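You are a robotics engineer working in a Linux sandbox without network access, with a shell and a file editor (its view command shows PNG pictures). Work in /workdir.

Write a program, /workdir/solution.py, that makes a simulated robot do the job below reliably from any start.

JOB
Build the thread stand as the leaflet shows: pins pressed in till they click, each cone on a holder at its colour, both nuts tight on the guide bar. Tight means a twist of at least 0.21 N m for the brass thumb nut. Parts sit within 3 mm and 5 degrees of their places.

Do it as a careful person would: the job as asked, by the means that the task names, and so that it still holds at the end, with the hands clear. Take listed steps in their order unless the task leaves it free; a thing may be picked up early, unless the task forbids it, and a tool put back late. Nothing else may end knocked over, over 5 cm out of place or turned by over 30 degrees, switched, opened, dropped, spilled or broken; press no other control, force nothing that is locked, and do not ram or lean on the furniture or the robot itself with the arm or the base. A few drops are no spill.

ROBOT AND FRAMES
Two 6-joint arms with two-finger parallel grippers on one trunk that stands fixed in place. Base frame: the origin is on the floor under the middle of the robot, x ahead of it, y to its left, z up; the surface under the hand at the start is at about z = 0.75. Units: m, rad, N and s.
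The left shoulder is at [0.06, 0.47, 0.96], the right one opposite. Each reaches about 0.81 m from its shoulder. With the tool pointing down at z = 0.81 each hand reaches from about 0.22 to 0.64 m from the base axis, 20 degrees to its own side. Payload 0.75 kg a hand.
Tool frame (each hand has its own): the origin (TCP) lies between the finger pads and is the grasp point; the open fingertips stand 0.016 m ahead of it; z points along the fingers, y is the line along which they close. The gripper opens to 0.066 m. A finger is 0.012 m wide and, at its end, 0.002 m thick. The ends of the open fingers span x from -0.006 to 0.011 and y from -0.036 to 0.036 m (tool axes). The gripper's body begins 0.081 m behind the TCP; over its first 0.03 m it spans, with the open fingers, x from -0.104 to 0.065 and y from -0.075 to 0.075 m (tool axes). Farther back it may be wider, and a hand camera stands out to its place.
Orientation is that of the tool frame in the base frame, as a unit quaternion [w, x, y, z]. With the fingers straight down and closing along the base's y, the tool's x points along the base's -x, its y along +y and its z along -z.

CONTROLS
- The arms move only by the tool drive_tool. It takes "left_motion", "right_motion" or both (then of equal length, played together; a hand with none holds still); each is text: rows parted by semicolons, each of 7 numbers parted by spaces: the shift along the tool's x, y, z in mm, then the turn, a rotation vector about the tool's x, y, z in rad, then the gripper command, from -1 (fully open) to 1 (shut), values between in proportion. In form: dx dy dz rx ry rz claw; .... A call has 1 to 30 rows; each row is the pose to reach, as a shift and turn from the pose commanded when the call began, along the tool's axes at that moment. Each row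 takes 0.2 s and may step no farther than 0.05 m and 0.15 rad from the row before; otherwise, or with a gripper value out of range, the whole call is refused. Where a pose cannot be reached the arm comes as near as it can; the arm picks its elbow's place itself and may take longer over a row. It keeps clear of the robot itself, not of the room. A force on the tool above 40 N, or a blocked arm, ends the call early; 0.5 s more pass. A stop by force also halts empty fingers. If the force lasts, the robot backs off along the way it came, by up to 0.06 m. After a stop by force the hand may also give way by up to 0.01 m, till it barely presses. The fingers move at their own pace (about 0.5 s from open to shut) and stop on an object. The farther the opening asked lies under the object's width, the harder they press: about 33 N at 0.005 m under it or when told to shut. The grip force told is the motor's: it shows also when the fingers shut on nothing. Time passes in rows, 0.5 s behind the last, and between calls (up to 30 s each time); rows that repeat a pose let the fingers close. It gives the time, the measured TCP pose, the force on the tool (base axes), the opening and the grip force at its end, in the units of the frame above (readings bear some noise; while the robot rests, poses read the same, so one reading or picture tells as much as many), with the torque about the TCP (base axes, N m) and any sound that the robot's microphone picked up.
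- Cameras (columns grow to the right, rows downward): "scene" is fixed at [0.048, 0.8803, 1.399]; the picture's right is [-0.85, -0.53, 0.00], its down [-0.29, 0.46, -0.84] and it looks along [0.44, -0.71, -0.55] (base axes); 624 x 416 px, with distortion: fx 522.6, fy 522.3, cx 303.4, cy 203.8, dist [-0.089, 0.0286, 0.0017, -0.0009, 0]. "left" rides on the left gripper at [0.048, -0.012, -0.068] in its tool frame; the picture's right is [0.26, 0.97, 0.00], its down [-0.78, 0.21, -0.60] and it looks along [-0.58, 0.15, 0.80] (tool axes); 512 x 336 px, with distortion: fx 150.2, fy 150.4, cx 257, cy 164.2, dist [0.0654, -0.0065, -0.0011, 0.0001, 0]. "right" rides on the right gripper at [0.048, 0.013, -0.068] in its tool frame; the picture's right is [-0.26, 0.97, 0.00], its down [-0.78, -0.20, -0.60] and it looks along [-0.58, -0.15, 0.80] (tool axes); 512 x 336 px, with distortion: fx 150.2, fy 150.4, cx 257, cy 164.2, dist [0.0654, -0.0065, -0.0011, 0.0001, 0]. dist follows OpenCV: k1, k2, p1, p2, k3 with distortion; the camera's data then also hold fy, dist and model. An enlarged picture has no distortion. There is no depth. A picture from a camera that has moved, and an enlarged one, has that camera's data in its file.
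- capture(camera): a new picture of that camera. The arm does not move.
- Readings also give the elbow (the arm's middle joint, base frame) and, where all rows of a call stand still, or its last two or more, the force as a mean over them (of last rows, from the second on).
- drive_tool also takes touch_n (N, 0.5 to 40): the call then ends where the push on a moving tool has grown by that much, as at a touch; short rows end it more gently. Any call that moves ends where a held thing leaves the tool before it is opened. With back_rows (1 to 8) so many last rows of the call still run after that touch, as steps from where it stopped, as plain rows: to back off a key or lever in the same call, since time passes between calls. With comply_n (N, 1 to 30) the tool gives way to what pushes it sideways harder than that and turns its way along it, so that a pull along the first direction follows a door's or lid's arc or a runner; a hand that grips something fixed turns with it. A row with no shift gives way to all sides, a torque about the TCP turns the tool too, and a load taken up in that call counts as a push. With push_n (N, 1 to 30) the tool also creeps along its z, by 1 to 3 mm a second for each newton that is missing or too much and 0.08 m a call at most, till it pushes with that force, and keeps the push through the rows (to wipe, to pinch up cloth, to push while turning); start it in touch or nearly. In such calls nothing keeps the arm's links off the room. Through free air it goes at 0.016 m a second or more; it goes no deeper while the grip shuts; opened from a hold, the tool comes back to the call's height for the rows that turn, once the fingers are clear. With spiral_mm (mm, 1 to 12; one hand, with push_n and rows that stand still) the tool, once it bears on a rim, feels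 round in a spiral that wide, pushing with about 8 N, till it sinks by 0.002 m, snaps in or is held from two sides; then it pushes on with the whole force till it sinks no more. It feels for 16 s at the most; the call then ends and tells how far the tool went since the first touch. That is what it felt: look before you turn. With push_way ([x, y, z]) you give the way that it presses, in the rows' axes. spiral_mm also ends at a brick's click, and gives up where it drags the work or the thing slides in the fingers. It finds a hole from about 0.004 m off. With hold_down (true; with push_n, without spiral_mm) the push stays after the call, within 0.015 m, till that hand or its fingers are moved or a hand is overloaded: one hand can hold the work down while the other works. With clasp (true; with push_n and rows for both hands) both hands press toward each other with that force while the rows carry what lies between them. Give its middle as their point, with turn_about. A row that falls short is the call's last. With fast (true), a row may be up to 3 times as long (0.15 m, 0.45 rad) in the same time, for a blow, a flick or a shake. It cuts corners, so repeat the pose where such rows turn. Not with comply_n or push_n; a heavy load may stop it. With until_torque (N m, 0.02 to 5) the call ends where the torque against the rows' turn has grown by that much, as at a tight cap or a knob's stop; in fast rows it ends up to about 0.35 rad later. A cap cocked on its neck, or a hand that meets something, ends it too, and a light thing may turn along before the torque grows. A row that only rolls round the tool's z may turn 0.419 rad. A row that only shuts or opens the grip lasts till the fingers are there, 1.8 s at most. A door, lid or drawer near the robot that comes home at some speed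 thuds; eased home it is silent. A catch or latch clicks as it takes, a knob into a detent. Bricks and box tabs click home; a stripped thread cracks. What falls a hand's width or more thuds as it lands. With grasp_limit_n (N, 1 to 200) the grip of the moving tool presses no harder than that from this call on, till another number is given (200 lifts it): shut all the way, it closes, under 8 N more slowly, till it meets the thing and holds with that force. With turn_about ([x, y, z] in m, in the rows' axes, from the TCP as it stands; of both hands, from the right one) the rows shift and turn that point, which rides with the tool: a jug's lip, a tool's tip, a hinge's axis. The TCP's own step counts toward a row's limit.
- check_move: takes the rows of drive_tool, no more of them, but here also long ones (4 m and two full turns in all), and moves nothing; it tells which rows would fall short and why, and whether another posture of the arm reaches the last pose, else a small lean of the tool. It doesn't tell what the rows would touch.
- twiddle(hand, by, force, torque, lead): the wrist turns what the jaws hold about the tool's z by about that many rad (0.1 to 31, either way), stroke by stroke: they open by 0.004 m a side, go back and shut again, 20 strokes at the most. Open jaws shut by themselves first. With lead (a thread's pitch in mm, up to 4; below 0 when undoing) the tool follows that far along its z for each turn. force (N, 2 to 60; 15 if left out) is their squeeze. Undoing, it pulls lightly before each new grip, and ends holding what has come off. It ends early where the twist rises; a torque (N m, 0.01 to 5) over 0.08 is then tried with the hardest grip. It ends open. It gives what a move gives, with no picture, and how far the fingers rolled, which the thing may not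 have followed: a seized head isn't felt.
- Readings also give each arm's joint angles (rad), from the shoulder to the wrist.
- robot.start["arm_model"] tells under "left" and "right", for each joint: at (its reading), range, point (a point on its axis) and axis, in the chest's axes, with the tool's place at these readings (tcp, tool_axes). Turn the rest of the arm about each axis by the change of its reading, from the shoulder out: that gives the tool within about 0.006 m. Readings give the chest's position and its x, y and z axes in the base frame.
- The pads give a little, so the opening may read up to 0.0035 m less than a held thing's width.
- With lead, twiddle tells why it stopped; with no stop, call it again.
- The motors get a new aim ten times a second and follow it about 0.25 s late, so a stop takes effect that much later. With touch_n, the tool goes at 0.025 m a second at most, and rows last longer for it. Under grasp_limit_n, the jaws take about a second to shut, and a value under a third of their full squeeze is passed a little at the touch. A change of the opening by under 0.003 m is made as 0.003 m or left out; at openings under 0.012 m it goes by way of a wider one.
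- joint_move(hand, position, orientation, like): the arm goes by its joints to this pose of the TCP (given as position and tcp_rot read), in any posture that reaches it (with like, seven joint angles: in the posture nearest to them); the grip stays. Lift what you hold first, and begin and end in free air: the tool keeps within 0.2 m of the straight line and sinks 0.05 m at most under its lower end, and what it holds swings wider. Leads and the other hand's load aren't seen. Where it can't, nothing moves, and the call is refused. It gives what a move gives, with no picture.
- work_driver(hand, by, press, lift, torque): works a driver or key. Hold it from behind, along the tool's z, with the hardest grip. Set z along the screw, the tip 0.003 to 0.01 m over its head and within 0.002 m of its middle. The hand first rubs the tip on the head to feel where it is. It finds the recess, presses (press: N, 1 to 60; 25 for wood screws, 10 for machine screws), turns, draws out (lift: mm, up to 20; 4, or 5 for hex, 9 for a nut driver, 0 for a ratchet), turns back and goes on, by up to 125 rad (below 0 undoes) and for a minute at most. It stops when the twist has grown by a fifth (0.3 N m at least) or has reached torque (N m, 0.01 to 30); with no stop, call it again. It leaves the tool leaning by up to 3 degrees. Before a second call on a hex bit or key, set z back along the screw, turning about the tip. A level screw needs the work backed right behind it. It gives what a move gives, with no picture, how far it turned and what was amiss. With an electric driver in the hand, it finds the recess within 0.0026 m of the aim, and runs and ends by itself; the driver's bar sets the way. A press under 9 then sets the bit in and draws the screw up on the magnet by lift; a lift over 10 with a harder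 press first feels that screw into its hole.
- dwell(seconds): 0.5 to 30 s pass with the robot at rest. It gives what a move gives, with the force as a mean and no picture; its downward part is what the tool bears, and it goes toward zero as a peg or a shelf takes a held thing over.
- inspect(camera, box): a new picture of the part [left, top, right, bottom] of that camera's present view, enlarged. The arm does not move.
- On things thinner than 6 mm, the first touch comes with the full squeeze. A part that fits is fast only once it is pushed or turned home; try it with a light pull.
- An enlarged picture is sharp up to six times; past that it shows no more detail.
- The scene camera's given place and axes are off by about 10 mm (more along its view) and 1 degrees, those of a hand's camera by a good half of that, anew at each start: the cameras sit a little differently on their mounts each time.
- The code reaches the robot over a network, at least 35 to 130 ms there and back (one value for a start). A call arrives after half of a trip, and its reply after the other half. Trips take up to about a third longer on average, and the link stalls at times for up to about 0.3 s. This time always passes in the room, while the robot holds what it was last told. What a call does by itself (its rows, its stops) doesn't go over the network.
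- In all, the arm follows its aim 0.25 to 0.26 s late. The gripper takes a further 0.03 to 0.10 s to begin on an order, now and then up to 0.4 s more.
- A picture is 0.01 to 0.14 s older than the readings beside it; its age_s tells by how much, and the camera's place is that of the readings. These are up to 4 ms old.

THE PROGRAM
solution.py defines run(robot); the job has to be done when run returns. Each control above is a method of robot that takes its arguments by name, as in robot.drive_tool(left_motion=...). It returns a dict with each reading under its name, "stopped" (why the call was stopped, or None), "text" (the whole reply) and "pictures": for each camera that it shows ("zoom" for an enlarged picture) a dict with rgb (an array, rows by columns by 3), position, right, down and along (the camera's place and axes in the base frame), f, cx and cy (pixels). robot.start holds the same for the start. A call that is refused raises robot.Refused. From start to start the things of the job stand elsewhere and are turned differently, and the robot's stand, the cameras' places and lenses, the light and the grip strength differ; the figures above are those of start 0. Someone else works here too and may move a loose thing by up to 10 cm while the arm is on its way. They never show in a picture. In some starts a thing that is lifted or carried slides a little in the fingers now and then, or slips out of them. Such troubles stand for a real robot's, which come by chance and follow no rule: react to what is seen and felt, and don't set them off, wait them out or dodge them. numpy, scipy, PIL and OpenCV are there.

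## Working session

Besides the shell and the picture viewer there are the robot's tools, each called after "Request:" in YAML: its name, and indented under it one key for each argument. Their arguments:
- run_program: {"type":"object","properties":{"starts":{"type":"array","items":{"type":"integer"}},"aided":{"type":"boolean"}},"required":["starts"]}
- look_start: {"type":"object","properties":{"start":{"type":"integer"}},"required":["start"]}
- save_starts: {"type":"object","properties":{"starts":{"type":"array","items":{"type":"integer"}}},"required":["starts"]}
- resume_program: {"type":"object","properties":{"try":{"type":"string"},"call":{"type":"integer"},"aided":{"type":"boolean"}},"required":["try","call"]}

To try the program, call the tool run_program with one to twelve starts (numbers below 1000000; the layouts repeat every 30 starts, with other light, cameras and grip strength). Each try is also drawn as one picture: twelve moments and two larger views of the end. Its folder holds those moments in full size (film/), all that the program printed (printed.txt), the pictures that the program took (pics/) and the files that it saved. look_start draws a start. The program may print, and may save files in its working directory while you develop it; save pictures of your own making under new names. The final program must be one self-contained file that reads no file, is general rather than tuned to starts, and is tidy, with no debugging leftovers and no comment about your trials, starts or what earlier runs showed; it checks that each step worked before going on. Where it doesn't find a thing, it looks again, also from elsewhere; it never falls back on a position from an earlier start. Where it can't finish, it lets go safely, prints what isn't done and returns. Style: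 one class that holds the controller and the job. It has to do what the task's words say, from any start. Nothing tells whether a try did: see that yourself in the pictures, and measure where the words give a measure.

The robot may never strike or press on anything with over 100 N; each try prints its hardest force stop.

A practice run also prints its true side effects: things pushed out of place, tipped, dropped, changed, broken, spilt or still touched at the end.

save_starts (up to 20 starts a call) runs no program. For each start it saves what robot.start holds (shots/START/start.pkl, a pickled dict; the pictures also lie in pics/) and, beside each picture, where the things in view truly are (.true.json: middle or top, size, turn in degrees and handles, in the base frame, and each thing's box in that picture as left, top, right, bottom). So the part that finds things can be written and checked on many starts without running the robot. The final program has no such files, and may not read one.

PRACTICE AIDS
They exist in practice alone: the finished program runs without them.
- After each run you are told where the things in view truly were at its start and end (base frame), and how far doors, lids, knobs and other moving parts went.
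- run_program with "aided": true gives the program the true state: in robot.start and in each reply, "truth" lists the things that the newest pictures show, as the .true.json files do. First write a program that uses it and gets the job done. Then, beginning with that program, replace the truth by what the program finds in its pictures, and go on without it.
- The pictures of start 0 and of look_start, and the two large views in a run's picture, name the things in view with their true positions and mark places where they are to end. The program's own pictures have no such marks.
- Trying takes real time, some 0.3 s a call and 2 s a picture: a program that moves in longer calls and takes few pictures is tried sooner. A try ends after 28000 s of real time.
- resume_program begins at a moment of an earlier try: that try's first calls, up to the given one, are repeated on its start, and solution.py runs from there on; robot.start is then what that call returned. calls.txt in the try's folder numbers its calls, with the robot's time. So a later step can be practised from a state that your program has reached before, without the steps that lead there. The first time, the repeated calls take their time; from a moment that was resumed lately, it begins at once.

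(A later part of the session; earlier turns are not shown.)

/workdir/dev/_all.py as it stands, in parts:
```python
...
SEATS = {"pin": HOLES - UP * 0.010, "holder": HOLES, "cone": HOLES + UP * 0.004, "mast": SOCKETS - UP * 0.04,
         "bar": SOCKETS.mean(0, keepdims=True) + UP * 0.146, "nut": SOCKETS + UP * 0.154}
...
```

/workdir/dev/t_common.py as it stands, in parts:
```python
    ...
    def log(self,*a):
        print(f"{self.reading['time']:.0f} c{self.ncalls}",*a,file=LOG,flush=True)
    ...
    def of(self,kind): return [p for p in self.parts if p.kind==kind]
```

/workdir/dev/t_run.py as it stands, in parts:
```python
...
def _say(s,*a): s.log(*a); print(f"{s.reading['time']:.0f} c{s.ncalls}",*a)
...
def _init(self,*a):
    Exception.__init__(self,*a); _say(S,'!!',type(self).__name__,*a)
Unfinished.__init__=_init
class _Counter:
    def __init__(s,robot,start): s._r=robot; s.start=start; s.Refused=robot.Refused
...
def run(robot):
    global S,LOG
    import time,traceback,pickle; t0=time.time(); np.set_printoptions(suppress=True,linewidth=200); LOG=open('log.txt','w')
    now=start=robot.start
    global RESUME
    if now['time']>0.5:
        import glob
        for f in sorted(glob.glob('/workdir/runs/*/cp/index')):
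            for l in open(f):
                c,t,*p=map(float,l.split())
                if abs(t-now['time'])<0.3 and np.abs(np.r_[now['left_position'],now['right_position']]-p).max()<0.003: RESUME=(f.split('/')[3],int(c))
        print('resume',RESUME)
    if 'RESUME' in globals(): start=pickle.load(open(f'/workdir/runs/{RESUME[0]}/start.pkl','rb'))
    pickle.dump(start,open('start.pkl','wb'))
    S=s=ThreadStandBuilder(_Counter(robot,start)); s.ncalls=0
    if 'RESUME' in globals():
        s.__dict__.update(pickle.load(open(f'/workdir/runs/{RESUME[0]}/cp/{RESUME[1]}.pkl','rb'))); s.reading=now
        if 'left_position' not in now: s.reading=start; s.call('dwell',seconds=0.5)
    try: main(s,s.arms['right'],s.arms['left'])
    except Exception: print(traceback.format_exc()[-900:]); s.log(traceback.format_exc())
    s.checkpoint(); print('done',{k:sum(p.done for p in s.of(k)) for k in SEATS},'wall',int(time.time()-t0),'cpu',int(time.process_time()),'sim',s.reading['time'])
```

Request:
run_program:
  starts: [48,32,36,45]

```text
start 48: the program ran to its end; ended at 983 s after 793 calls; force stops 0; side effects: none; picture: runs/038_start48/film.png
truly, at the start (base frame, m): thread stand base middle [0.391, -0.046, 0.778], turned -89.0 degrees; cone holder middle [0.24, 0.175, 0.779], turned -90.0 degrees; red thread cone middle [0.347, 0.267, 0.811], turned -46.0 degrees; cone holder middle [0.32, 0.175, 0.779], turned -90.0 degrees; yellow thread cone middle [0.24, 0.265, 0.811], turned -90.0 degrees; cone holder middle [0.4, 0.175, 0.779], turned -90.0 degrees; green thread cone middle [0.516, 0.32, 0.807], turned 74.0 degrees; cone holder middle [0.517, 0.168, 0.779], turned -2.0 degrees; blue thread cone middle [0.244, 0.367, 0.803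], turned 16.0 degrees; square mast middle [0.323, -0.5, 0.861], turned -96.0 degrees; square mast middle [0.316, -0.563, 0.861], turned -96.0 degrees; thread guide bar middle [0.224, -0.425, 0.772], turned -96.0 degrees; spool pin middle [0.343, -0.305, 0.8], turned -96.0 degrees; spool pin middle [0.339, -0.349, 0.8], turned -96.0 degrees; spool pin middle [0.334, -0.394, 0.8], turned -96.0 degrees; spool pin middle [0.329, -0.439, 0.8], turned -96.0 degrees
truly, at the end (base frame, m): thread stand base middle [0.276, -0.071, 0.778], turned -88.0 degrees; cone holder middle [0.258, 0.036, 0.787], turned -3.0 degrees; red thread cone middle [0.258, 0.038, 0.823], turned -91.0 degrees; cone holder middle [0.268, -0.179, 0.787], turned -8.0 degrees; yellow thread cone middle [0.262, -0.035, 0.823], turned -115.0 degrees; cone holder middle [0.262, -0.035, 0.787], turned -162.0 degrees; green thread cone middle [0.264, -0.107, 0.823], turned -45.0 degrees; cone holder middle [0.264, -0.107, 0.787], turned -35.0 degrees; blue thread cone middle [0.266, -0.178, 0.823], turned 80.0 degrees; square mast middle [0.317, 0.066, 0.869], turned 92.0 degrees; square mast middle [0.328, -0.204, 0.869], turned -88.0 degrees; thread guide bar middle [0.224, -0.425, 0.772], turned -96.0 degrees; brass thumb nut middle [0.282, -0.381, 0.766], turned -96.0 degrees; brass thumb nut middle [0.276, -0.44, 0.766], turned -96.0 degrees; thread cone board middle [0.36, 0.22, 0.754], turned -90.0 degrees; mast board middle [0.28, -0.431, 0.768], turned -96.0 degrees
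210 c88 !! Setback a holder has been moved
568 c321 !! Setback a holder sticks above its seat
615 c363 !! Setback a holder has been moved
905 c626 !! Setback a bar is out of reach
913 c641 !! Setback a bar is out of reach
920 c656 !! Setback a bar is out of reach
927 c671 !! Setback a bar is out of reach
934 c686 !! Setback a bar is out of reach
940 c701 !! Setback a bar is out of reach
946 c716 !! Setback a bar is out of reach
953 c731 !! Setback a bar is out of reach
959 c746 !! Setback a bar is out of reach
965 c761 !! Setback a bar is out of reach
971 c776 !! Setback a bar is out of reach
977 c791 !! Setback a bar is out of reach
983 c793 !! Unfinished a bar could not be fitted
Traceback (most recent call last):
  File "solution.py", line 1973, in run
    try: main(s,s.arms['right'],s.arms['left'])
         ~~~~^^^^^^^^^^^^^^^^^^^^^^^^^^^^^^^^^^
  File "solution.py", line 1907, in main
    if not any(p.done and p.kind==kind and p.seat==index for p in s.parts): s.fill(kind, index)
                                                                            ~~~~~~^^^^^^^^^^^^^
  File "solution.py", line 1860, in fill
    raise Unfinished(f"a {kind} could not be fitted")
<run_path>.Unfinished: a bar could not be fitted

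done {'pin': 4, 'holder': np.int64(4), 'cone': np.int64(4), 'mast': np.int64(2), 'bar': 0, 'nut': 0} wall 1286 cpu 105 sim 983.2

start 32: the program ran to its end; ended at 1317 s after 763 calls; force stops 0; side effects: none; picture: runs/038_start32/film.png
truly, at the start (base frame, m): thread stand base middle [0.521, -0.021, 0.778], turned -91.0 degrees; cone holder middle [0.34, 0.225, 0.779], turned -90.0 degrees; red thread cone middle [0.466, 0.386, 0.807], turned -81.0 degrees; cone holder middle [0.42, 0.225, 0.779], turned -90.0 degrees; yellow thread cone middle [0.34, 0.315, 0.811], turned -90.0 degrees; cone holder middle [0.5, 0.225, 0.779], turned -90.0 degrees; green thread cone middle [0.639, 0.274, 0.808], turned 175.0 degrees; cone holder middle [0.581, 0.182, 0.779], turned -172.0 degrees; blue thread cone middle [0.35, 0.434, 0.803], turned 18.0 degrees; square mast middle [0.431, -0.425, 0.861], turned -89.0 degrees; square mast middle [0.431, -0.489, 0.861], turned -89.0 degrees; thread guide bar middle [0.324, -0.362, 0.772], turned -89.0 degrees; spool pin middle [0.429, -0.229, 0.8], turned -89.0 degrees; spool pin middle [0.429, -0.274, 0.8], turned -89.0 degrees; spool pin middle [0.43, -0.319, 0.8], turned -89.0 degrees; spool pin middle [0.43, -0.364, 0.8], turned -89.0 degrees
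truly, at the end (base frame, m): thread stand base middle [0.342, -0.03, 0.778], turned -90.0 degrees; cone holder middle [0.329, 0.078, 0.787], turned -168.0 degrees; red thread cone middle [0.466, 0.386, 0.807], turned -81.0 degrees; cone holder middle [0.329, 0.006, 0.787], turned -126.0 degrees; yellow thread cone middle [0.34, 0.315, 0.811], turned -90.0 degrees; cone holder middle [0.329, -0.066, 0.787], turned -124.0 degrees; green thread cone middle [0.639, 0.274, 0.808], turned 175.0 degrees; cone holder middle [0.329, -0.138, 0.787], turned -126.0 degrees; blue thread cone middle [0.467, 0.117, 0.803], turned -150.0 degrees; square mast middle [0.43, -0.425, 0.861], turned -89.0 degrees; square mast middle [0.431, -0.489, 0.861], turned -89.0 degrees; thread guide bar middle [0.324, -0.362, 0.772], turned -89.0 degrees; spool pin middle [0.329, -0.066, 0.796], turned 62.0 degrees; spool pin middle [0.329, -0.137, 0.797], turned 153.0 degrees; brass thumb nut middle [0.376, -0.311, 0.766], turned -89.0 degrees; brass thumb nut middle [0.382, -0.401, 0.766], turned 84.0 degrees
re it was
622 c375 !! Setback the base is not where it was
626 c378 !! Setback the base is not where it was
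629 c381 !! Setback the base is not where it was
680 c408 !! Setback the base is not where it was
683 c411 !! Setback the base is not where it was
687 c414 !! Setback the base is not where it was
739 c442 !! Setback the base is not where it was
742 c445 !! Setback the base is not where it was
746 c448 !! Setback the base is not where it was
799 c477 !! Setback the base is not where it was
802 c480 !! Setback the base is not where it was
806 c483 !! Setback the base is not where it was
859 c512 !! Setback the base is not where it was
863 c515 !! Setback the base is not where it was
866 c518 !! Setback the base is not where it was
918 c545 !! Setback the base is not where it was
922 c548 !! Setback the base is not where it was
925 c551 !! Setback the base is not where it was
979 c580 !! Setback the base is not where it was
982 c583 !! Setback the base is not where it was
986 c586 !! Setback the base is not where it was
1042 c615 !! Setback the base is not where it was
1045 c618 !! Setback the base is not where it was
1049 c621 !! Setback the base is not where it was
1102 c648 !! Setback the base is not where it was
1105 c651 !! Setback the base is not where it was
1109 c654 !! Setback the base is not where it was
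1165 c681 !! Setback the base is not where it was
1168 c684 !! Setback the base is not where it was
1172 c687 !! Setback the base is not where it was
1232 c716 !! Setback the base is not where it was
1236 c719 !! Setback the base is not where it was
1239 c722 !! Setback the base is not where it was
1298 c749 !! Setback the base is not where it was
1301 c752 !! Setback the base is not where it was
1305 c755 !! Setback the base is not where it was
1316 c763 !! Unfinished a cone could not be fitted
Traceback (most recent call last):
  File "solution.py", line 1973, in run
    try: main(s,s.arms['right'],s.arms['left'])
         ~~~~^^^^^^^^^^^^^^^^^^^^^^^^^^^^^^^^^^
  File "solution.py", line 1907, in main
    if not any(p.done and p.kind==kind and p.seat==index for p in s.parts): s.fill(kind, index)
                                                                            ~~~~~~^^^^^^^^^^^^^
  File "solution.py", line 1860, in fill
    raise Unfinished(f"a {kind} could not be fitted")
<run_path>.Unfinished: a cone could not be fitted

done {'pin': 4, 'holder': np.int64(4), 'cone': 0, 'mast': 0, 'bar': 0, 'nut': 0} wall 1497 cpu 153 sim 1316.5

start 36: the program ran to its end; ended at 1122 s after 650 calls; force stops 0; side effects: none; picture: runs/038_start36/film.png
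truly, at the start (base frame, m): thread stand base middle [0.489, -0.006, 0.778], turned -95.0 degrees; cone holder middle [0.29, 0.225, 0.779], turned -90.0 degrees; red thread cone middle [0.45, 0.315, 0.811], turned -90.0 degrees; cone holder middle [0.37, 0.225, 0.779], turned -90.0 degrees; yellow thread cone middle [0.29, 0.315, 0.811], turned -90.0 degrees; cone holder middle [0.45, 0.225, 0.779], turned -90.0 degrees; green thread cone middle [0.53, 0.315, 0.811], turned -90.0 degrees; cone holder middle [0.55, 0.224, 0.779], turned -169.0 degrees; blue thread cone middle [0.364, 0.354, 0.811], turned 174.0 degrees; square mast middle [0.393, -0.422, 0.861], turned -96.0 degrees; square mast middle [0.386, -0.486, 0.861], turned -96.0 degrees; thread guide bar middle [0.294, -0.348, 0.772], turned -96.0 degrees; spool pin middle [0.413, -0.227, 0.8], turned -96.0 degrees; spool pin middle [0.408, -0.272, 0.8], turned -96.0 degrees; spool pin middle [0.404, -0.317, 0.8], turned -96.0 degrees; spool pin middle [0.399, -0.361, 0.8], turned -96.0 degrees
truly, at the end (base frame, m): thread stand base middle [0.304, -0.024, 0.778], turned -90.0 degrees; cone holder middle [0.29, 0.225, 0.779], turned -90.0 degrees; red thread cone middle [0.45, 0.315, 0.811], turned -90.0 degrees; cone holder middle [0.37, 0.225, 0.779], turned -90.0 degrees; yellow thread cone middle [0.29, 0.315, 0.811], turned -90.0 degrees; cone holder middle [0.45, 0.225, 0.779], turned -90.0 degrees; green thread cone middle [0.53, 0.315, 0.811], turned -90.0 degrees; cone holder middle [0.43, 0.119, 0.771], turned 20.0 degrees; blue thread cone middle [0.364, 0.354, 0.811], turned 174.0 degrees; square mast middle [0.393, -0.422, 0.861], turned -96.0 degrees; square mast middle [0.386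, -0.486, 0.861], turned -96.0 degrees; thread guide bar middle [0.294, -0.348, 0.772], turned -96.0 degrees; spool pin middle [0.291, 0.085, 0.797], turned -108.0 degrees; spool pin middle [0.291, 0.012, 0.796], turned -126.0 degrees; spool pin middle [0.291, -0.059, 0.796], turned 77.0 degrees; spool pin middle [0.292, -0.13, 0.796], turned 165.0 degrees
 is now the measured one
412 c228 !! Setback the base is not where it was
415 c231 !! Setback the base is not where it was
418 c234 !! Setback the base is not where it was
471 c265 !! Setback the base is not where it was
475 c268 !! Setback the base is not where it was
478 c271 !! Setback the base is not where it was
531 c301 !! Setback the base is not where it was
535 c304 !! Setback the base is not where it was
538 c307 !! Setback the base is not where it was
590 c337 !! Setback the base is not where it was
593 c340 !! Setback the base is not where it was
597 c343 !! Setback the base is not where it was
652 c375 !! Setback the base is not where it was
656 c378 !! Setback the base is not where it was
659 c381 !! Setback the base is not where it was
716 c412 !! Setback the base is not where it was
719 c415 !! Setback the base is not where it was
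723 c418 !! Setback the base is not where it was
779 c450 !! Setback the base is not where it was
782 c453 !! Setback the base is not where it was
786 c456 !! Setback the base is not where it was
843 c488 !! Setback the base is not where it was
847 c491 !! Setback the base is not where it was
850 c494 !! Setback the base is not where it was
907 c525 !! Setback the base is not where it was
910 c528 !! Setback the base is not where it was
914 c531 !! Setback the base is not where it was
971 c562 !! Setback the base is not where it was
974 c565 !! Setback the base is not where it was
978 c568 !! Setback the base is not where it was
1038 c600 !! Setback the base is not where it was
1042 c603 !! Setback the base is not where it was
1046 c606 !! Setback the base is not where it was
1103 c636 !! Setback the base is not where it was
1106 c639 !! Setback the base is not where it was
1110 c642 !! Setback the base is not where it was
1122 c650 !! Unfinished a holder could not be fitted
Traceback (most recent call last):
  File "solution.py", line 1973, in run
    try: main(s,s.arms['right'],s.arms['left'])
         ~~~~^^^^^^^^^^^^^^^^^^^^^^^^^^^^^^^^^^
  File "solution.py", line 1907, in main
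    if not any(p.done and p.kind==kind and p.seat==index for p in s.parts): s.fill(kind, index)
                                                                            ~~~~~~^^^^^^^^^^^^^
  File "solution.py", line 1860, in fill
    raise Unfinished(f"a {kind} could not be fitted")
<run_path>.Unfinished: a holder could not be fitted

done {'pin': 4, 'holder': 0, 'cone': 0, 'mast': 0, 'bar': 0, 'nut': 0} wall 1301 cpu 139 sim 1121.7

start 45: the program ran to its end; ended at 906 s after 622 calls; force stops 0; side effects: none; picture: runs/038_start45/film.png
truly, at the start (base frame, m): thread stand base middle [0.363, 0.137, 0.778], turned -74.0 degrees; cone holder middle [0.24, 0.375, 0.779], turned -90.0 degrees; red thread cone middle [0.279, 0.569, 0.803], turned 6.0 degrees; cone holder middle [0.32, 0.375, 0.779], turned -90.0 degrees; yellow thread cone middle [0.24, 0.465, 0.811], turned -90.0 degrees; cone holder middle [0.4, 0.375, 0.779], turned -90.0 degrees; green thread cone middle [0.467, 0.562, 0.803], turned 11.0 degrees; cone holder middle [0.48, 0.375, 0.779], turned -90.0 degrees; blue thread cone middle [0.32, 0.465, 0.811], turned -90.0 degrees; square mast middle [0.359, -0.303, 0.861], turned -90.0 degrees; square mast middle [0.359, -0.367, 0.861], turned -90.0 degrees; thread guide bar middle [0.253, -0.239, 0.772], turned -90.0 degrees; spool pin middle [0.358, -0.107, 0.8], turned -90.0 degrees; spool pin middle [0.358, -0.152, 0.8], turned -90.0 degrees; spool pin middle [0.358, -0.197, 0.8], turned -90.0 degrees; spool pin middle [0.359, -0.242, 0.8], turned -90.0 degrees
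truly, at the end (base frame, m): thread stand base middle [0.287, 0.086, 0.778], turned -90.0 degrees; red thread cone middle [0.274, 0.194, 0.823], turned -54.0 degrees; green thread cone middle [0.275, 0.05, 0.823], turned -65.0 degrees; cone holder middle [0.275, -0.021, 0.787], turned -133.0 degrees; blue thread cone middle [0.275, -0.021, 0.823], turned -152.0 degrees; square mast middle [0.334, 0.222, 0.869], turned 90.0 degrees; square mast middle [0.435, 0.286, 0.762], turned 90.0 degrees; thread guide bar middle [0.253, -0.239, 0.772], turned -90.0 degrees; brass thumb nut middle [0.305, -0.189, 0.766], turned -90.0 degrees; brass thumb nut middle [0.306, -0.249, 0.766], turned -90.0 degrees; mast board middle [0.309, -0.239, 0.768], turned -90.0 degrees; thread cone board middle [0.36, 0.42, 0.754], turned -90.0 degrees; bagged beige trousers middle [0.602, -0.323, 0.779], turned -103.0 degrees; open laundry bag middle [0.616, -0.327, 0.771]; folded sarong middle [0.603, -0.324, 0.759], turned -103.0 degrees; thread stand leaflet middle [0.687, 0.248, 0.883], turned -98.0 degrees
680 c484 !! Setback a mast is not where it was
728 c505 !! Setback a mast is not where it was
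774 c525 !! Setback a mast is not where it was
881 c598 !! Setback a mast is out of reach
885 c600 !! Setback a mast is out of reach
887 c602 !! Setback a mast is out of reach
889 c604 !! Setback a mast is out of reach
891 c606 !! Setback a mast is out of reach
892 c608 !! Setback a mast is out of reach
894 c610 !! Setback a mast is out of reach
896 c612 !! Setback a mast is out of reach
898 c614 !! Setback a mast is out of reach
900 c616 !! Setback a mast is out of reach
902 c618 !! Setback a mast is out of reach
904 c620 !! Setback a mast is out of reach
906 c622 !! Unfinished a mast could not be fitted
Traceback (most recent call last):
  File "solution.py", line 1973, in run
    try: main(s,s.arms['right'],s.arms['left'])
         ~~~~^^^^^^^^^^^^^^^^^^^^^^^^^^^^^^^^^^
  File "solution.py", line 1907, in main
    if not any(p.done and p.kind==kind and p.seat==index for p in s.parts): s.fill(kind, index)
                                                                            ~~~~~~^^^^^^^^^^^^^
  File "solution.py", line 1860, in fill
    raise Unfinished(f"a {kind} could not be fitted")
<run_path>.Unfinished: a mast could not be fitted

done {'pin': 4, 'holder': np.int64(4), 'cone': np.int64(4), 'mast': np.int64(1), 'bar': 0, 'nut': 0} wall 1169 cpu 58 sim 906.2
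```

```bash
cd /workdir; python3 - <<'E'
s=open('/workdir/dev/t_common.py').read()
s=s.replace('''    Exception.__init__(self,*a); _say(S,'!!',type(self).__name__,*a)
''','''    Exception.__init__(self,*a); S.nbad=getattr(S,'nbad',0)+1; S.log('!!',type(self).__name__,*a)
    if S.nbad<7 or type(self) is Unfinished: print(f'c{S.ncalls}',*a)
    if S.nbad>globals().get('MAXBAD',14): raise KeyError('too many setbacks')
''')
open('/workdir/dev/t_common.py','w').write(s)
s=open('/workdir/dev/t_run.py').read()
s=s.replace("except Exception: print(traceback.format_exc()[-900:]); s.log(traceback.format_exc())","except Exception as e: print(repr(e) if isinstance(e,(Unfinished,KeyError)) else traceback.format_exc()[-600:]); s.log(traceback.format_exc())")
s=s.replace("{k:sum(p.done for p in s.of(k)) for k in SEATS}","[int(sum(p.done for p in s.of(k))) for k in SEATS]").replace("; s.reading=now","; s.reading=now; s.nbad=0")
open('/workdir/dev/t_run.py','w').write(s)
E
cat > sumlog.sh <<'E'
#!/bin/bash
grep -h '!!\|LEG\|SITS\|STATION\|BASE\|LOSE\|FIND\|reply' runs/$1/log.txt | grep -v snap | sed 's/ ax \[-\?0.0 -\?0.0\]//g; s/\.[0-9]\([] ]\)/\1/g' | cut -c1-170
E
chmod +x sumlog.sh; ./sumlog.sh 038_start48 | head -52
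```

```text
76 c35   FIND cone red []
76 c35   FIND cone yellow []
76 c35   FIND cone green ['[509 309 755] ax [6 11] yaw 61']
76 c35   FIND cone blue []
76 c35   FIND holder grey ['[400 174 756] yaw 0', '[319 175 757] yaw 0']
101 c41   FIND cone red ['[344 266 757] yaw 0']
115 c46   FIND cone yellow ['[236 266 756] yaw 0']
128 c51   FIND cone blue ['[242 370 749] yaw 0']
142 c56   FIND holder grey ['[428 118 780] ax [20 -50] yaw 112']
155 c61   FIND holder grey ['[396 175 758] yaw 0']
155 c61 STATION [330 -80 750] yaw -60 ['[-0 -0 0]', '[-0 10 0]']
206 c86 STATION [270 -70 750] yaw -88 ['[-66 10 0]', '[24 10 0]']
210 c88 !! Setback a holder has been moved
239 c100 STATION [270 -70 750] yaw -88 ['[-66 10 0]', '[24 10 0]']
291 c125 BASE [274 -71 750] yaw -88
305 c130   FIND holder grey ['[516 168 756] yaw 0']
305 c131  LEG pin [339 -296 760] yaw -96 cost 3 right grasp 64 [84 10 -0] to 0 [257 35 756] yaw -118
351 c163  LEG pin [334 -341 760] yaw -96 cost 3 right grasp 64 [84 10 -0] to 1 [259 -36 755] ax [-0 0] yaw -118
386 c193  LEG pin [329 -386 760] yaw -96 cost 3 right grasp 64 [84 10 -0] to 2 [263 -108 755] ax [-0 0] yaw -118
421 c222  LEG pin [325 -431 760] yaw -96 cost 4 right grasp 60 [-111 38 0] to 3 [266 -180 755] ax [-0 -0] yaw -178
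482 c258  LEG holder [319 175 757] yaw 0 cost 6 right grasp 34 [60 35 -0] to 3 [264 -181 765] ax [-0 0] yaw 92
534 c296   SITS holder True [-0 -0 0] ax [-0 0] yaw -0
534 c297  LEG holder [516 168 756] yaw 0 cost 3 left grasp 34 [-30 15 -0] to 2 [263 -108 766] ax [-0 0] yaw -28
568 c321 !! Setback a holder sticks above its seat
582 c335   SITS holder True [0 -0 0] ax [-0 -0] yaw 0
582 c336  LEG holder [396 175 758] yaw 0 cost 4 left grasp 34 [0 5 0] to 1 [261 -36 766] ax [-0 -0] yaw -73
611 c360   SITS holder True [0 0 0] ax [-0 -0] yaw 0
611 c361  LEG holder [400 174 756] yaw 0 cost 3 left grasp 34 [-60 5 0] to 0 [257 36 765] ax [-0 -0] yaw -58
615 c363 !! Setback a holder has been moved
629 c370   FIND holder grey []
644 c375   FIND holder grey ['[239 174 755] yaw 0']
644 c389  LEG holder [239 174 755] yaw 0 cost 4 left grasp 34 [150 15 0] to 0 [257 36 765] ax [-0 -0] yaw 92
677 c413   SITS holder True [-0 -0 0] ax [0 0] yaw -0
677 c415  LEG cone [242 370 749] yaw 0 cost 5 left grasp 84 [-135 35 0] to 3 [265 -179 769] ax [-0 -0] yaw 62
709 c442   SITS cone True [-0 0 0] ax [-0 0] yaw 0
709 c443  LEG cone [509 309 755] ax [6 11] yaw 61 cost 3 left grasp 84 [47 13 -3] to 2 [264 -108 770] ax [-0 -0] yaw -58
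743 c470   SITS cone True [0 0 -0] ax [0 -0] yaw 0
743 c472  LEG cone [236 266 756] yaw 0 cost 3 left grasp 84 [-45 5 0] to 1 [261 -36 770] ax [-0 -0] yaw -28
770 c497   SITS cone False [2 0 -1] ax [0 -0] yaw 0
770 c499  LEG cone [262 -35 768] ax [-0 -0] yaw -28 cost 3 right grasp 84 [62 5 -0] to 1 [260 -35 769] ax [-0 -0] yaw -28
802 c528   SITS cone True [0 1 -0] ax [-0 0] yaw -0
802 c529  LEG cone [344 266 757] yaw 0 cost 3 left grasp 84 [-30 5 0] to 0 [257 35 768] ax [-0 0] yaw -43
830 c554   SITS cone True [0 0 -1] ax [0 -0] yaw -0
830 c556  LEG mast [318 -491 758] yaw -96 cost 3 right grasp 132 [-96 23 0] to 0 [315 66 766] ax [-0 -0] yaw 92
871 c584   SITS mast True [0 0 0] ax [0 0] yaw -0
871 c585  LEG mast [311 -555 758] yaw -96 cost 3 right grasp 137 [-6 15 0] to 1 [326 -204 765] ax [-0 -0] yaw -88
905 c613   SITS mast True [-0 1 -0] ax [0 0] yaw -0
905 c626  LEG bar [220 -416 768] yaw -96 None
905 c626 !! Setback a bar is out of reach
913 c641  LEG bar [220 -416 768] yaw -96 None
913 c641 !! Setback a bar is out of reach
920 c656  LEG bar [220 -416 768] yaw -96 None
```

```bash
cd /workdir; ./sumlog.sh 038_start32 | sed -n 6,30p; echo; ./sumlog.sh 038_start36 | sed -n 6,20p; echo;  ./sumlog.sh 038_start45 | sed -n '6,8p;29,52p'
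```

```text
75 c35 STATION [340 -40 750] yaw -92 ['[-2 30 0]', '[88 10 0]']
108 c45    reply drive_tool ['stopped in row 17 (left hand): the held thing left the tool; the commanded pose is now the measured one']
108 c45 !! Setback a move was cut short: stopped in row 17 (left hand): the held thing left the tool; the commanded pose is now the measured one
145 c61 STATION [340 -40 750] yaw -90 ['[-7 10 0]', '[-7 10 0]']
194 c86 STATION [344 -37 750] yaw -91 None
194 c86 BASE [344 -37 750] yaw -91
194 c86  LEG pin [428 -238 760] yaw -91 cost 3 right grasp 64 [89 20 0] to 0 [334 70 756] yaw -121
244 c118  LEG pin [427 -283 760] yaw -91 cost 3 right grasp 64 [89 10 0] to 1 [333 -1 756] ax [-0 -0] yaw -121
282 c148  LEG pin [426 -328 760] yaw -91 cost 3 right grasp 64 [-76 20 -0] to 2 [330 -73 756] ax [0 -0] yaw 58
324 c175  LEG pin [425 -373 760] yaw -91 cost 4 right grasp 60 [-91 38 0] to 3 [328 -144 756] ax [0 -0] yaw 149
375 c206  LEG holder [588 168 758] yaw 0 cost 7 left grasp 34 [-30 25 0] to None [452 -24 750] yaw -31
402 c224  LEG holder [452 -25 750] yaw 0 cost 3 right grasp 34 [45 15 0] to 3 [327 -145 765] ax [0 -0] yaw 74
470 c270   SITS holder True [0 -0 0] ax [0 0] yaw 0
470 c270  LEG holder [508 213 757] yaw 0 cost 3 left grasp 34 [-30 15 -0] to 2 [331 -74 766] ax [0 -0] yaw -31
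504 c296   SITS holder True [0 0 0] ax [-0 -0] yaw 0
504 c296  LEG holder [427 214 757] yaw 0 cost 3 left grasp 34 [-30 5 0] to 1 [332 -1 765] ax [0 -0] yaw -31
529 c318   SITS holder True [0 -0 0] ax [-0 -0] yaw -0
529 c318  LEG holder [347 216 756] yaw 0 cost 3 left grasp 34 [-90 -5 0] to 0 [334 70 765] ax [-0 -0] yaw -31
534 c323 !! Setback a holder is not where it was
549 c330   FIND holder grey []
563 c335   FIND holder grey []
579 c341   FIND holder grey ['[400 206 754] yaw 0']
579 c341  LEG holder [400 206 754] yaw 0 cost 3 left grasp 34 [-45 5 0] to 0 [334 70 765] ax [-0 -0] yaw -76
603 c363   SITS holder True [0 0 0] ax [-0 0] yaw 0
603 c363  LEG cone [361 425 751] yaw 0 cost 5 left grasp 84 [-105 35 0] to 3 [329 -146 769] ax [-0 -0] yaw 44

76 c35 STATION [290 -30 750] yaw -87 ['[-5 10 0]', '[85 -0 0]']
110 c45    reply drive_tool ['stopped in row 15 (left hand): the held thing left the tool; the commanded pose is now the measured one']
110 c45 !! Setback a move was cut short: stopped in row 15 (left hand): the held thing left the tool; the commanded pose is now the measured one
147 c61 STATION [290 -30 750] yaw -88 ['[-96 10 0]', '[84 10 0]']
196 c86 STATION [296 -23 750] yaw -90 None
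196 c86 BASE [296 -23 750] yaw -90
196 c87  LEG pin [405 -222 760] yaw -95 cost 3 right grasp 64 [85 20 0] to 0 [283 84 756] yaw -105
258 c128  LEG pin [401 -267 760] yaw -95 cost 3 right grasp 64 [85 10 0] to 1 [283 12 755] ax [0 -0] yaw -120
293 c155  LEG pin [397 -312 760] yaw -95 cost 3 right grasp 64 [-80 20 -0] to 2 [282 -59 755] ax [0 -0] yaw 75
337 c186  LEG pin [393 -357 760] yaw -95 cost 4 right grasp 60 [-95 38 0] to 3 [281 -131 756] ax [0 -0] yaw 165
388 c215  LEG holder [542 224 757] yaw 0 cost 5 left grasp 34 [45 25 -0] to 3 [280 -132 766] ax [-0 -0] yaw -105
412 c228 !! Setback the base is not where it was
415 c231 !! Setback the base is not where it was
418 c234 !! Setback the base is not where it was
457 c253  LEG holder [417 121 751] yaw 0 cost 5 left grasp 34 [-120 25 0] to 3 [283 -131 766] yaw 60

90 c39 STATION [290 80 750] yaw -90 ['[15 10 0]', '[15 20 -0]']
149 c65 STATION [290 80 750] yaw -90 ['[0 10 0]', '[90 -0 0]']
199 c90 STATION [294 80 750] yaw -91 None
609 c427   SITS cone True [0 0 -0] ax [0 0] yaw -0
609 c427  LEG mast [359 -374 758] yaw -91 cost 6 right grasp 137 [89 15 0] to 1 [339 -54 766] ax [-0 0] yaw -91
643 c455   SITS mast True [-1 -0 0] ax [-0 -0] yaw -1
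643 c455  LEG mast [339 -54 766] ax [0 0] yaw -91 cost 3 left grasp 132 [-91 23 -0] to 0 [343 214 766] ax [0 -0] yaw -1
680 c482    reply drive_tool ['heard: thud']
680 c484 !! Setback a mast is not where it was
694 c491   FIND mast grey []
708 c496   FIND mast grey []
723 c502   FIND mast grey ['[461 650 754] yaw 0']
723 c502  LEG mast [461 650 754] yaw 0 cost 3 left grasp 137 [0 15 0] to 0 [342 215 766] ax [-0 -0] yaw -1
728 c505 !! Setback a mast is not where it was
743 c512   FIND mast grey []
757 c517   FIND mast grey []
768 c522   FIND mast grey ['[458 638 753] yaw 2']
768 c522  LEG mast [458 638 753] yaw 2 cost 3 left grasp 137 [2 15 0] to 0 [342 215 766] ax [-0 -0] yaw -1
774 c525 !! Setback a mast is not where it was
788 c532   FIND mast grey []
802 c537   FIND mast grey []
814 c542   FIND mast grey ['[227 224 758] ax [57 0] yaw -85']
814 c542  LEG mast [360 -310 758] yaw -91 cost 6 right grasp 137 [-1 15 0] to 1 [339 -54 765] ax [-0 -0] yaw -1
845 c569   SITS mast True [-0 0 -0] ax [-0 0] yaw -1
845 c569  LEG mast [340 -54 765] ax [0 -0] yaw -1 cost 3 left grasp 132 [-91 23 -0] to 0 [343 214 766] ax [0 -0] yaw 89
881 c598   SITS mast True [0 -1 -2] ax [0 -0] yaw 1
881 c598  LEG mast [227 224 758] ax [57 0] yaw -85 None
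```

```bash
cd /workdir; grep -n -B7 -m1 'base is not where' runs/038_start32/log.txt | cut -c1-150;  grep -n -B7 -m1 'base is not where' runs/038_start36/log.txt | cut -c1-150; grep -B12 -A3 -m1 'left the tool' runs/038_start32/log.txt | cut -c1-150; grep -B34 -A4 -m1 'thud' runs/038_start45/log.txt | cut -c1-150; cat dev/show.py
```

```text
463-612 c369     move err [0.7 -0.1 0.1] [0.0 -0.1 0.0] F [1 0 -3] gap 0.0642
464-613 c370     grip [364.2 425.7 836.9] F [-0 0 -1] gap 0.0403
465-615 c371     move err [-0.1 0.3 -0.2] [0.0 0.3 0.0] F [-0 0 -5] gap 0.0403
466-615 c372       #161 cone [362.8 426.9 782.6] ax [1.5 -0.6] yaw -0 sh 0.88 n 134 st 1.5 mv [-1.4 0.6 -0.0]
467-622 c374     travel left [0.328 -0.147 0.934] [-62 35 2] err [-1.8 -0.8 0.6] [0.0 -0.1 -0.1] F [-4 12 -2] gap 0.0403
468-622 c375       #162 base n 11 sh 0.92 mv [-0.3 1.1 -0.4 0.1 0.0 0.0]
469-622 c375       #163 base n 11 sh 0.92 mv [-0.5 1.2 -0.8 0.1 -0.2 -0.1]
470:622 c375 !! Setback the base is not where it was
275-403 c224     grip [542.6 222.3 791.6] F [4 -3 -0] gap 0.0336
276-405 c225     move err [-0.1 0.2 0.8] [0.0 -0.0 0.3] F [5 -5 -4] gap 0.0333
277-405 c226       #77 holder [542.8 222.5 789.9] ax [0.5 0.1] yaw 1 sh 0.66 n 89 st 0.8 mv [0.1 -0.1 0.7]
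278-405 c226       #78 holder [542.8 222.5 789.8] ax [0.5 0.2] yaw 1 sh 0.68 n 91 st 0.6 mv [0.2 -0.1 0.6]
279-412 c227     travel left [0.280 -0.133 0.883] [-61 25 -0] err [-2.3 0.5 -1.6] [0.1 -0.0 -0.2] F [1 -1 2] gap 0.0333
280-412 c228       #79 base n 25 sh 0.74 mv [1.6 0.9 -0.7 0.1 -0.0 -0.1]
281-412 c228       #80 base n 25 sh 0.74 mv [1.8 0.9 -0.6 0.1 0.1 -0.1]
282:412 c228 !! Setback the base is not where it was
75 c35  part holder grey [588.4 168.4 758.4] ax [0.0 0.0] yaw 0
75 c35 base [523.5 -33.4 750.0] ax [0.0 0.0] yaw -92
75 c35 STATION [340.0 -40.0 750.0] ax [0.0 0.0] yaw -92 ['[-2 30 0]', '[88 10 0]']
89 c36     travel right [0.370 -0.420 1.080] [6 17 0] err [2.4 0.5 2.0] [0.1 -0.6 -0.0] F [2 1 -1] gap 0.066
92 c37     travel left [0.541 0.101 0.896] [-2 30 0] err [-0.2 -0.3 -0.4] [-0.1 0.2 0.2] F [-6 7 -0] gap 0.0539
92 c38       #11 base n 75 sh 1.00 mv [-0.7 0.7 0.0 0.1 -0.4 0.1]
95 c39     move err [0.2 -0.2 0.3] [-0.2 -0.1 0.0] F [-7 5 2] gap 0.0539
96 c40     grip [575.7 101.3 796.9] F [-9 8 2] gap 0.0277
100 c41     travel right [0.561 -0.182 0.896] [88 10 -0] err [-1.1 -0.9 0.9] [0.1 -0.3 0.1] F [-10 -5 0] gap 0.0539
100 c42       #12 base n 220 sh 0.90 mv [0.0 -0.9 -0.1 0.1 0.2 -0.1]
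102 c43     move err [-1.6 -1.0 -3.4] [-0.1 0.3 0.0] F [1 0 2] gap 0.0539
104 c44     grip [565.9 -171.9 791.9] F [-1 -1 2] gap 0.0279
108 c45    reply drive_tool ['stopped in row 17 (left hand): the held thing left the tool; the commanded pose is now the measured one']
108 c45 !! Setback a move was cut short: stopped in row 17 (left hand): the held thing left the tool; the commanded pose is now the measured one
110 c46     grip [394.4 94.4 796.5] F [-0 1 0] gap 0.02
112 c47     move err [0.9 -2.0 -7.4] [0.5 0.7 -0.2] F [2 -1 -4] gap 0.02
639 c450       #194 mast [340.0 -53.3 766.7] ax [-0.1 -0.8] yaw -91 sh 0.87 n 74 st 0.7 mv [1.5 1.2 0.0]
640 c451     move err [-0.2 0.0 -1.1] [-0.2 -0.0 0.1] F [0 1 0] gap 0.0133
641 c452     grip [339.2 -57.6 904.0] F [0 0 1] gap 0.0363
643 c453     move err [1.2 1.2 1.5] [0.2 -0.4 0.1] F [1 1 -3] gap 0.0363
643 c454       #195 base n 145 sh 0.87 mv [0.8 -0.4 0.1 0.0 0.2 -0.0]
643 c455       #196 mast [339.9 -54.4 766.3] ax [0.1 0.0] yaw -91 sh 0.80 n 133 st 0.9 mv [-0.3 1.1 0.2]
643 c455   SITS mast True [-1.1 -0.3 0.2] ax [-0.1 -0.1] yaw -1
643 c455 ADVANCE mast 0
643 c455  LEG mast [339.9 -54.4 766.3] ax [0.1 0.0] yaw -91 cost 3.4 left grasp 132 [-91 23 -0] to 0 [343.4 214.4 766.3] ax [0.2 -0.0] yaw -1
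648 c456     travel right [0.370 -0.420 1.080] [6 17 0] err [-1.3 -0.6 -0.4] [0.1 0.1 0.0] F [5 1 2] gap 0.0363
652 c457     travel left [0.341 -0.026 1.008] [-91 23 -0] err [-2.0 -2.4 1.0] [-0.2 0.1 -0.1] F [-4 6 -2] gap 0.0355
652 c458       #197 base n 31 sh 0.82 mv [0.5 0.3 0.4 -0.2 0.1 0.2]
652 c459       #198 mast [341.5 -56.7 765.1] ax [-0.1 0.3] yaw -88 sh 0.89 n 142 st 2.5 mv [1.2 -2.6 -1.5]
655 c460     move err [-0.8 0.1 -0.2] [-0.1 0.1 0.5] F [0 0 2] gap 0.0355
656 c461     grip [341.0 -56.9 895.6] F [1 0 4] gap 0.0133
658 c462     move err [0.0 0.8 0.3] [0.0 0.1 0.1] F [1 -1 -5] gap 0.0133
658 c463       #199 mast [342.2 -56.7 816.9] ax [-0.1 -0.4] yaw -85 sh 0.91 n 93 st 3.6 mv [1.3 0.8 -1.2]
658 c463       #200 mast [342.9 -60.1 807.2] ax [-0.1 -0.3] yaw -88 sh 0.96 n 105 st 2.9 mv [2.0 -2.6 -10.9]
664 c464     travel left [0.329 0.224 0.962] [3 31 -9] err [1.9 0.4 0.2] [0.1 -0.2 -0.1] F [-0 -1 1] gap 0.0133
664 c465       #201 base n 50 sh 0.96 mv [-0.5 0.4 -0.6 -0.0 -0.1 0.2]
664 c467       #202 mast [351.7 207.7 821.9] ax [-7.1 7.2] yaw 0 sh 0.89 n 133 st 1.0 mv [-1.0 -0.2 0.3]
664 c467       #203 base n 39 sh 0.91 mv [-0.0 0.4 0.0 0.0 -0.0 0.0]
665 c468     move err [2.1 0.2 -0.1] [-0.0 -0.2 -0.1] F [0 0 2] gap 0.0133
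666 c471       #204 mast [349.5 209.5 809.6] ax [-7.1 7.0] yaw 0 sh 0.85 n 127 st 0.5 mv [-0.3 0.1 0.4]
666 c471       #205 base n 33 sh 0.94 mv [-0.1 -0.1 -0.0 -0.0 -0.0 -0.0]
670 c474       #206 mast [340.0 216.8 800.3] ax [-7.3 7.3] yaw -0 sh 0.79 n 118 st 0.8 mv [0.4 -0.2 -0.8]
670 c474       #207 base n 24 sh 0.77 mv [-0.2 0.1 0.0 -0.0 0.0 0.0]
674 c476     move err [10.7 -0.9 17.6] [-1.4 -2.2 -0.1] F [2 2 23] gap 0.0133
674 c477       #208 mast [345.5 214.2 780.9] ax [2.2 0.0] yaw 2 sh 0.84 n 80 st 3.6 mv [-12.9 3.0 -0.2]
674 c477       #209 mast [338.4 214.0 780.7] ax [6.6 0.2] yaw 2 sh 1.00 n 82 st 2.5 mv [-20.0 2.8 -0.4]
676 c478     move err [-0.4 -2.9 3.7] [-0.1 -0.2 -0.2] F [2 2 26] gap 0.0133
676 c479       #210 mast [341.6 212.3 763.3] ax [0.1 -0.0] yaw -1 sh 0.77 n 78 st 0.8 mv [-0.7 -0.0 0.2]
677 c480     move err [-0.2 -0.0 -0.1] [0.0 -0.2 0.0] F [1 4 25] gap 0.0133
678 c481     grip [325.3 213.9 889.5] F [1 0 6] gap 0.0363
680 c482    reply drive_tool ['heard: thud']
680 c482     move err [-6.5 -0.4 -14.7] [1.2 2.3 0.1] F [0 -1 -4] gap 0.0363
680 c483       #211 base n 67 sh 0.96 mv [-0.2 -0.4 0.0 0.2 -0.3 -0.3]
680 c484       #212 mast [342.0 215.6 767.4] ax [-0.0 -1.1] yaw -1 sh 0.38 n 48 st 1.9 mv [0.0 0.5 1.3]
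680 c484 !! Setback a mast is not where it was
import sys; sys.path.insert(0,'/workdir/dev')
from off import *
ims=[];lab=[]
for i in eval(sys.argv[2]):
    d=load_kept(sys.argv[1],i); v=d['views'][-1]; im=bgr(v)
    if len(sys.argv)<6:
        if 'fit' in d: over(v,d['fit'][0],d['fit'][5].pose,im,balls=d['fit'][4])
        if 'base' in d:
            P=apply(d['base'][5].pose,BASE_EDGES[:,:3]); draw(v,project(v,P[unhidden(v,P,d['base'][4])]),scale=1,im=im,col=(0,0,255))
            if d['base'][5].count: draw(v,d['base'][5].pixels,scale=1,im=im)
    ims.append(im); lab.append(f"{i} {d['tag']}")
mont(ims,int(sys.argv[3]) if len(sys.argv)>3 else 3,'/workdir/v/a.png',float(sys.argv[4]) if len(sys.argv)>4 else 1,lab)
```

```bash
cd /workdir; for r in 32 36 45 48; do echo $r; grep -h 'STATION\|calib\| base \[\|  grip' runs/038_start$r/log.txt | awk '/ base \[/{f=1} /calib/{if(f&&!g){print};g=1;next} {g=0} f' | cut -c1-120 | sed 's/ ax .0.0 0.0.//' | head -$((r==48?20:14)) ; done; python3 dev/show.py runs/038_start32 '[162,161,11]' 3 1; cp v/a.png v/b.png; python3 dev/show.py runs/038_start45 '[199,200,206,209,210,212]' 3 1; python3 -c "
import cv2,numpy as np
cv2.imwrite('v/a.png',np.vstack([cv2.imread('v/b.png'),cv2.imread('v/a.png')]))"
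```

```text
32
75 c35 base [523.5 -33.4 750.0] yaw -92
75 c35 STATION [340.0 -40.0 750.0] yaw -92 ['[-2 30 0]', '[88 10 0]']
96 c40     grip [575.7 101.3 796.9] F [-9 8 2] gap 0.0277
104 c44     grip [565.9 -171.9 791.9] F [-1 -1 2] gap 0.0279
110 c46     grip [394.4 94.4 796.5] F [-0 1 0] gap 0.02
113 c48     grip [391.6 -182.0 794.3] F [-2 -1 -1] gap 0.048
126 c54    calib [362.0 -38.2 750.0] yaw -97
145 c61 STATION [340.0 -40.0 750.0] yaw -90 ['[-7 10 0]', '[-7 10 0]']
154 c65     grip [426.2 90.2 795.1] F [-1 0 4] gap 0.0277
161 c69     grip [391.4 -178.8 795.2] F [-1 -0 2] gap 0.0277
164 c72     grip [392.0 96.5 793.6] F [4 -5 -2] gap 0.0539
168 c75     grip [388.5 -173.4 796.2] F [3 4 -4] gap 0.0539
176 c79    calib [345.1 -37.3 750.0] yaw -91
194 c86 STATION [344.8 -37.9 750.0] yaw -91 None
36
76 c35 base [480.4 -6.2 750.0] yaw -95
76 c35 STATION [290.0 -30.0 750.0] yaw -87 ['[-5 10 0]', '[85 -0 0]']
98 c40     grip [539.5 123.7 797.6] F [-4 2 3] gap 0.0278
106 c44     grip [515.4 -146.1 793.8] F [-1 -0 3] gap 0.0282
112 c46     grip [346.0 108.5 796.9] F [-1 2 -0] gap 0.0198
115 c48     grip [367.1 -168.0 795.8] F [-1 -1 -1] gap 0.0483
129 c54    calib [335.1 -23.1 750.0] yaw -96
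147 c61 STATION [290.0 -30.0 750.0] yaw -88 ['[-96 10 0]', '[84 10 0]']
154 c65     grip [395.5 105.2 794.7] F [-0 1 4] gap 0.0278
161 c69     grip [367.6 -164.9 794.1] F [1 0 5] gap 0.0278
165 c72     grip [342.1 111.8 796.1] F [5 -5 -3] gap 0.0538
169 c75     grip [342.0 -162.2 796.4] F [4 3 -4] gap 0.0538
178 c79    calib [295.4 -23.4 750.0] yaw -90
196 c86 STATION [296.0 -23.8 750.0] yaw -90 None
45
90 c39 base [371.3 129.1 750.0] yaw -75
90 c39 STATION [290.0 80.0 750.0] yaw -90 ['[15 10 0]', '[15 20 -0]']
108 c44     grip [379.0 272.9 795.9] F [-0 -0 4] gap 0.0278
116 c48     grip [450.8 11.3 796.8] F [-3 -3 4] gap 0.0278
120 c51     grip [341.2 219.2 795.9] F [-2 2 3] gap 0.054
124 c54     grip [333.9 -51.9 791.8] F [3 7 -3] gap 0.054
132 c58    calib [304.1 83.1 750.0] yaw -90
149 c65 STATION [290.0 80.0 750.0] yaw -90 ['[0 10 0]', '[90 -0 0]']
159 c69     grip [349.6 219.3 796.8] F [-0 1 7] gap 0.0278
166 c73     grip [351.6 -52.6 795.6] F [-2 -2 4] gap 0.0281
170 c76     grip [341.8 216.9 797.4] F [4 -4 -4] gap 0.054
174 c79     grip [339.8 -57.3 796.2] F [2 3 -4] gap 0.054
181 c83    calib [294.5 80.1 750.0] yaw -91
199 c90 STATION [294.3 80.3 750.0] yaw -91 None
48
155 c61 base [389.3 -46.8 750.0] yaw -90
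155 c61 STATION [330.0 -80.0 750.0] yaw -60 ['[-0 -0 0]', '[-0 10 0]']
165 c65     grip [435.1 90.4 796.1] F [0 -0 4] gap 0.0278
172 c69     grip [435.7 -182.0 793.8] F [-1 -0 3] gap 0.0278
176 c72     grip [309.9 69.1 791.2] F [5 -7 -3] gap 0.0542
180 c75     grip [434.6 -173.0 795.1] F [-1 -1 -1] gap 0.0538
187 c79    calib [336.3 -70.3 750.0] yaw -66
206 c86 STATION [270.0 -70.0 750.0] yaw -88 ['[-66 10 0]', '[24 10 0]']
212 c89     grip [319.1 83.6 896.0] F [3 -5 -2] gap 0.066
220 c93    calib [337.5 -69.7 750.0] yaw -66
239 c100 STATION [270.0 -70.0 750.0] yaw -88 ['[-66 10 0]', '[24 10 0]']
247 c104     grip [323.2 73.2 795.0] F [-1 2 2] gap 0.0278
254 c108     grip [434.1 -174.2 794.6] F [-3 -2 2] gap 0.0278
259 c111     grip [314.4 66.4 795.5] F [-2 4 2] gap 0.0539
263 c114     grip [318.6 -205.3 792.8] F [2 2 -4] gap 0.0539
271 c118    calib [274.4 -71.6 750.0] yaw -88
294 c126     grip [309.0 -7.6 923.6] F [1 -1 2] gap 0.0659
320 c139     grip [342.6 -305.9 824.1] F [0 -1 5] gap 0.0106
341 c155     grip [258.0 35.9 832.1] F [-1 -3 2] gap 0.0316
361 c172     grip [337.7 -350.7 824.1] F [0 -0 0] gap 0.0106
```

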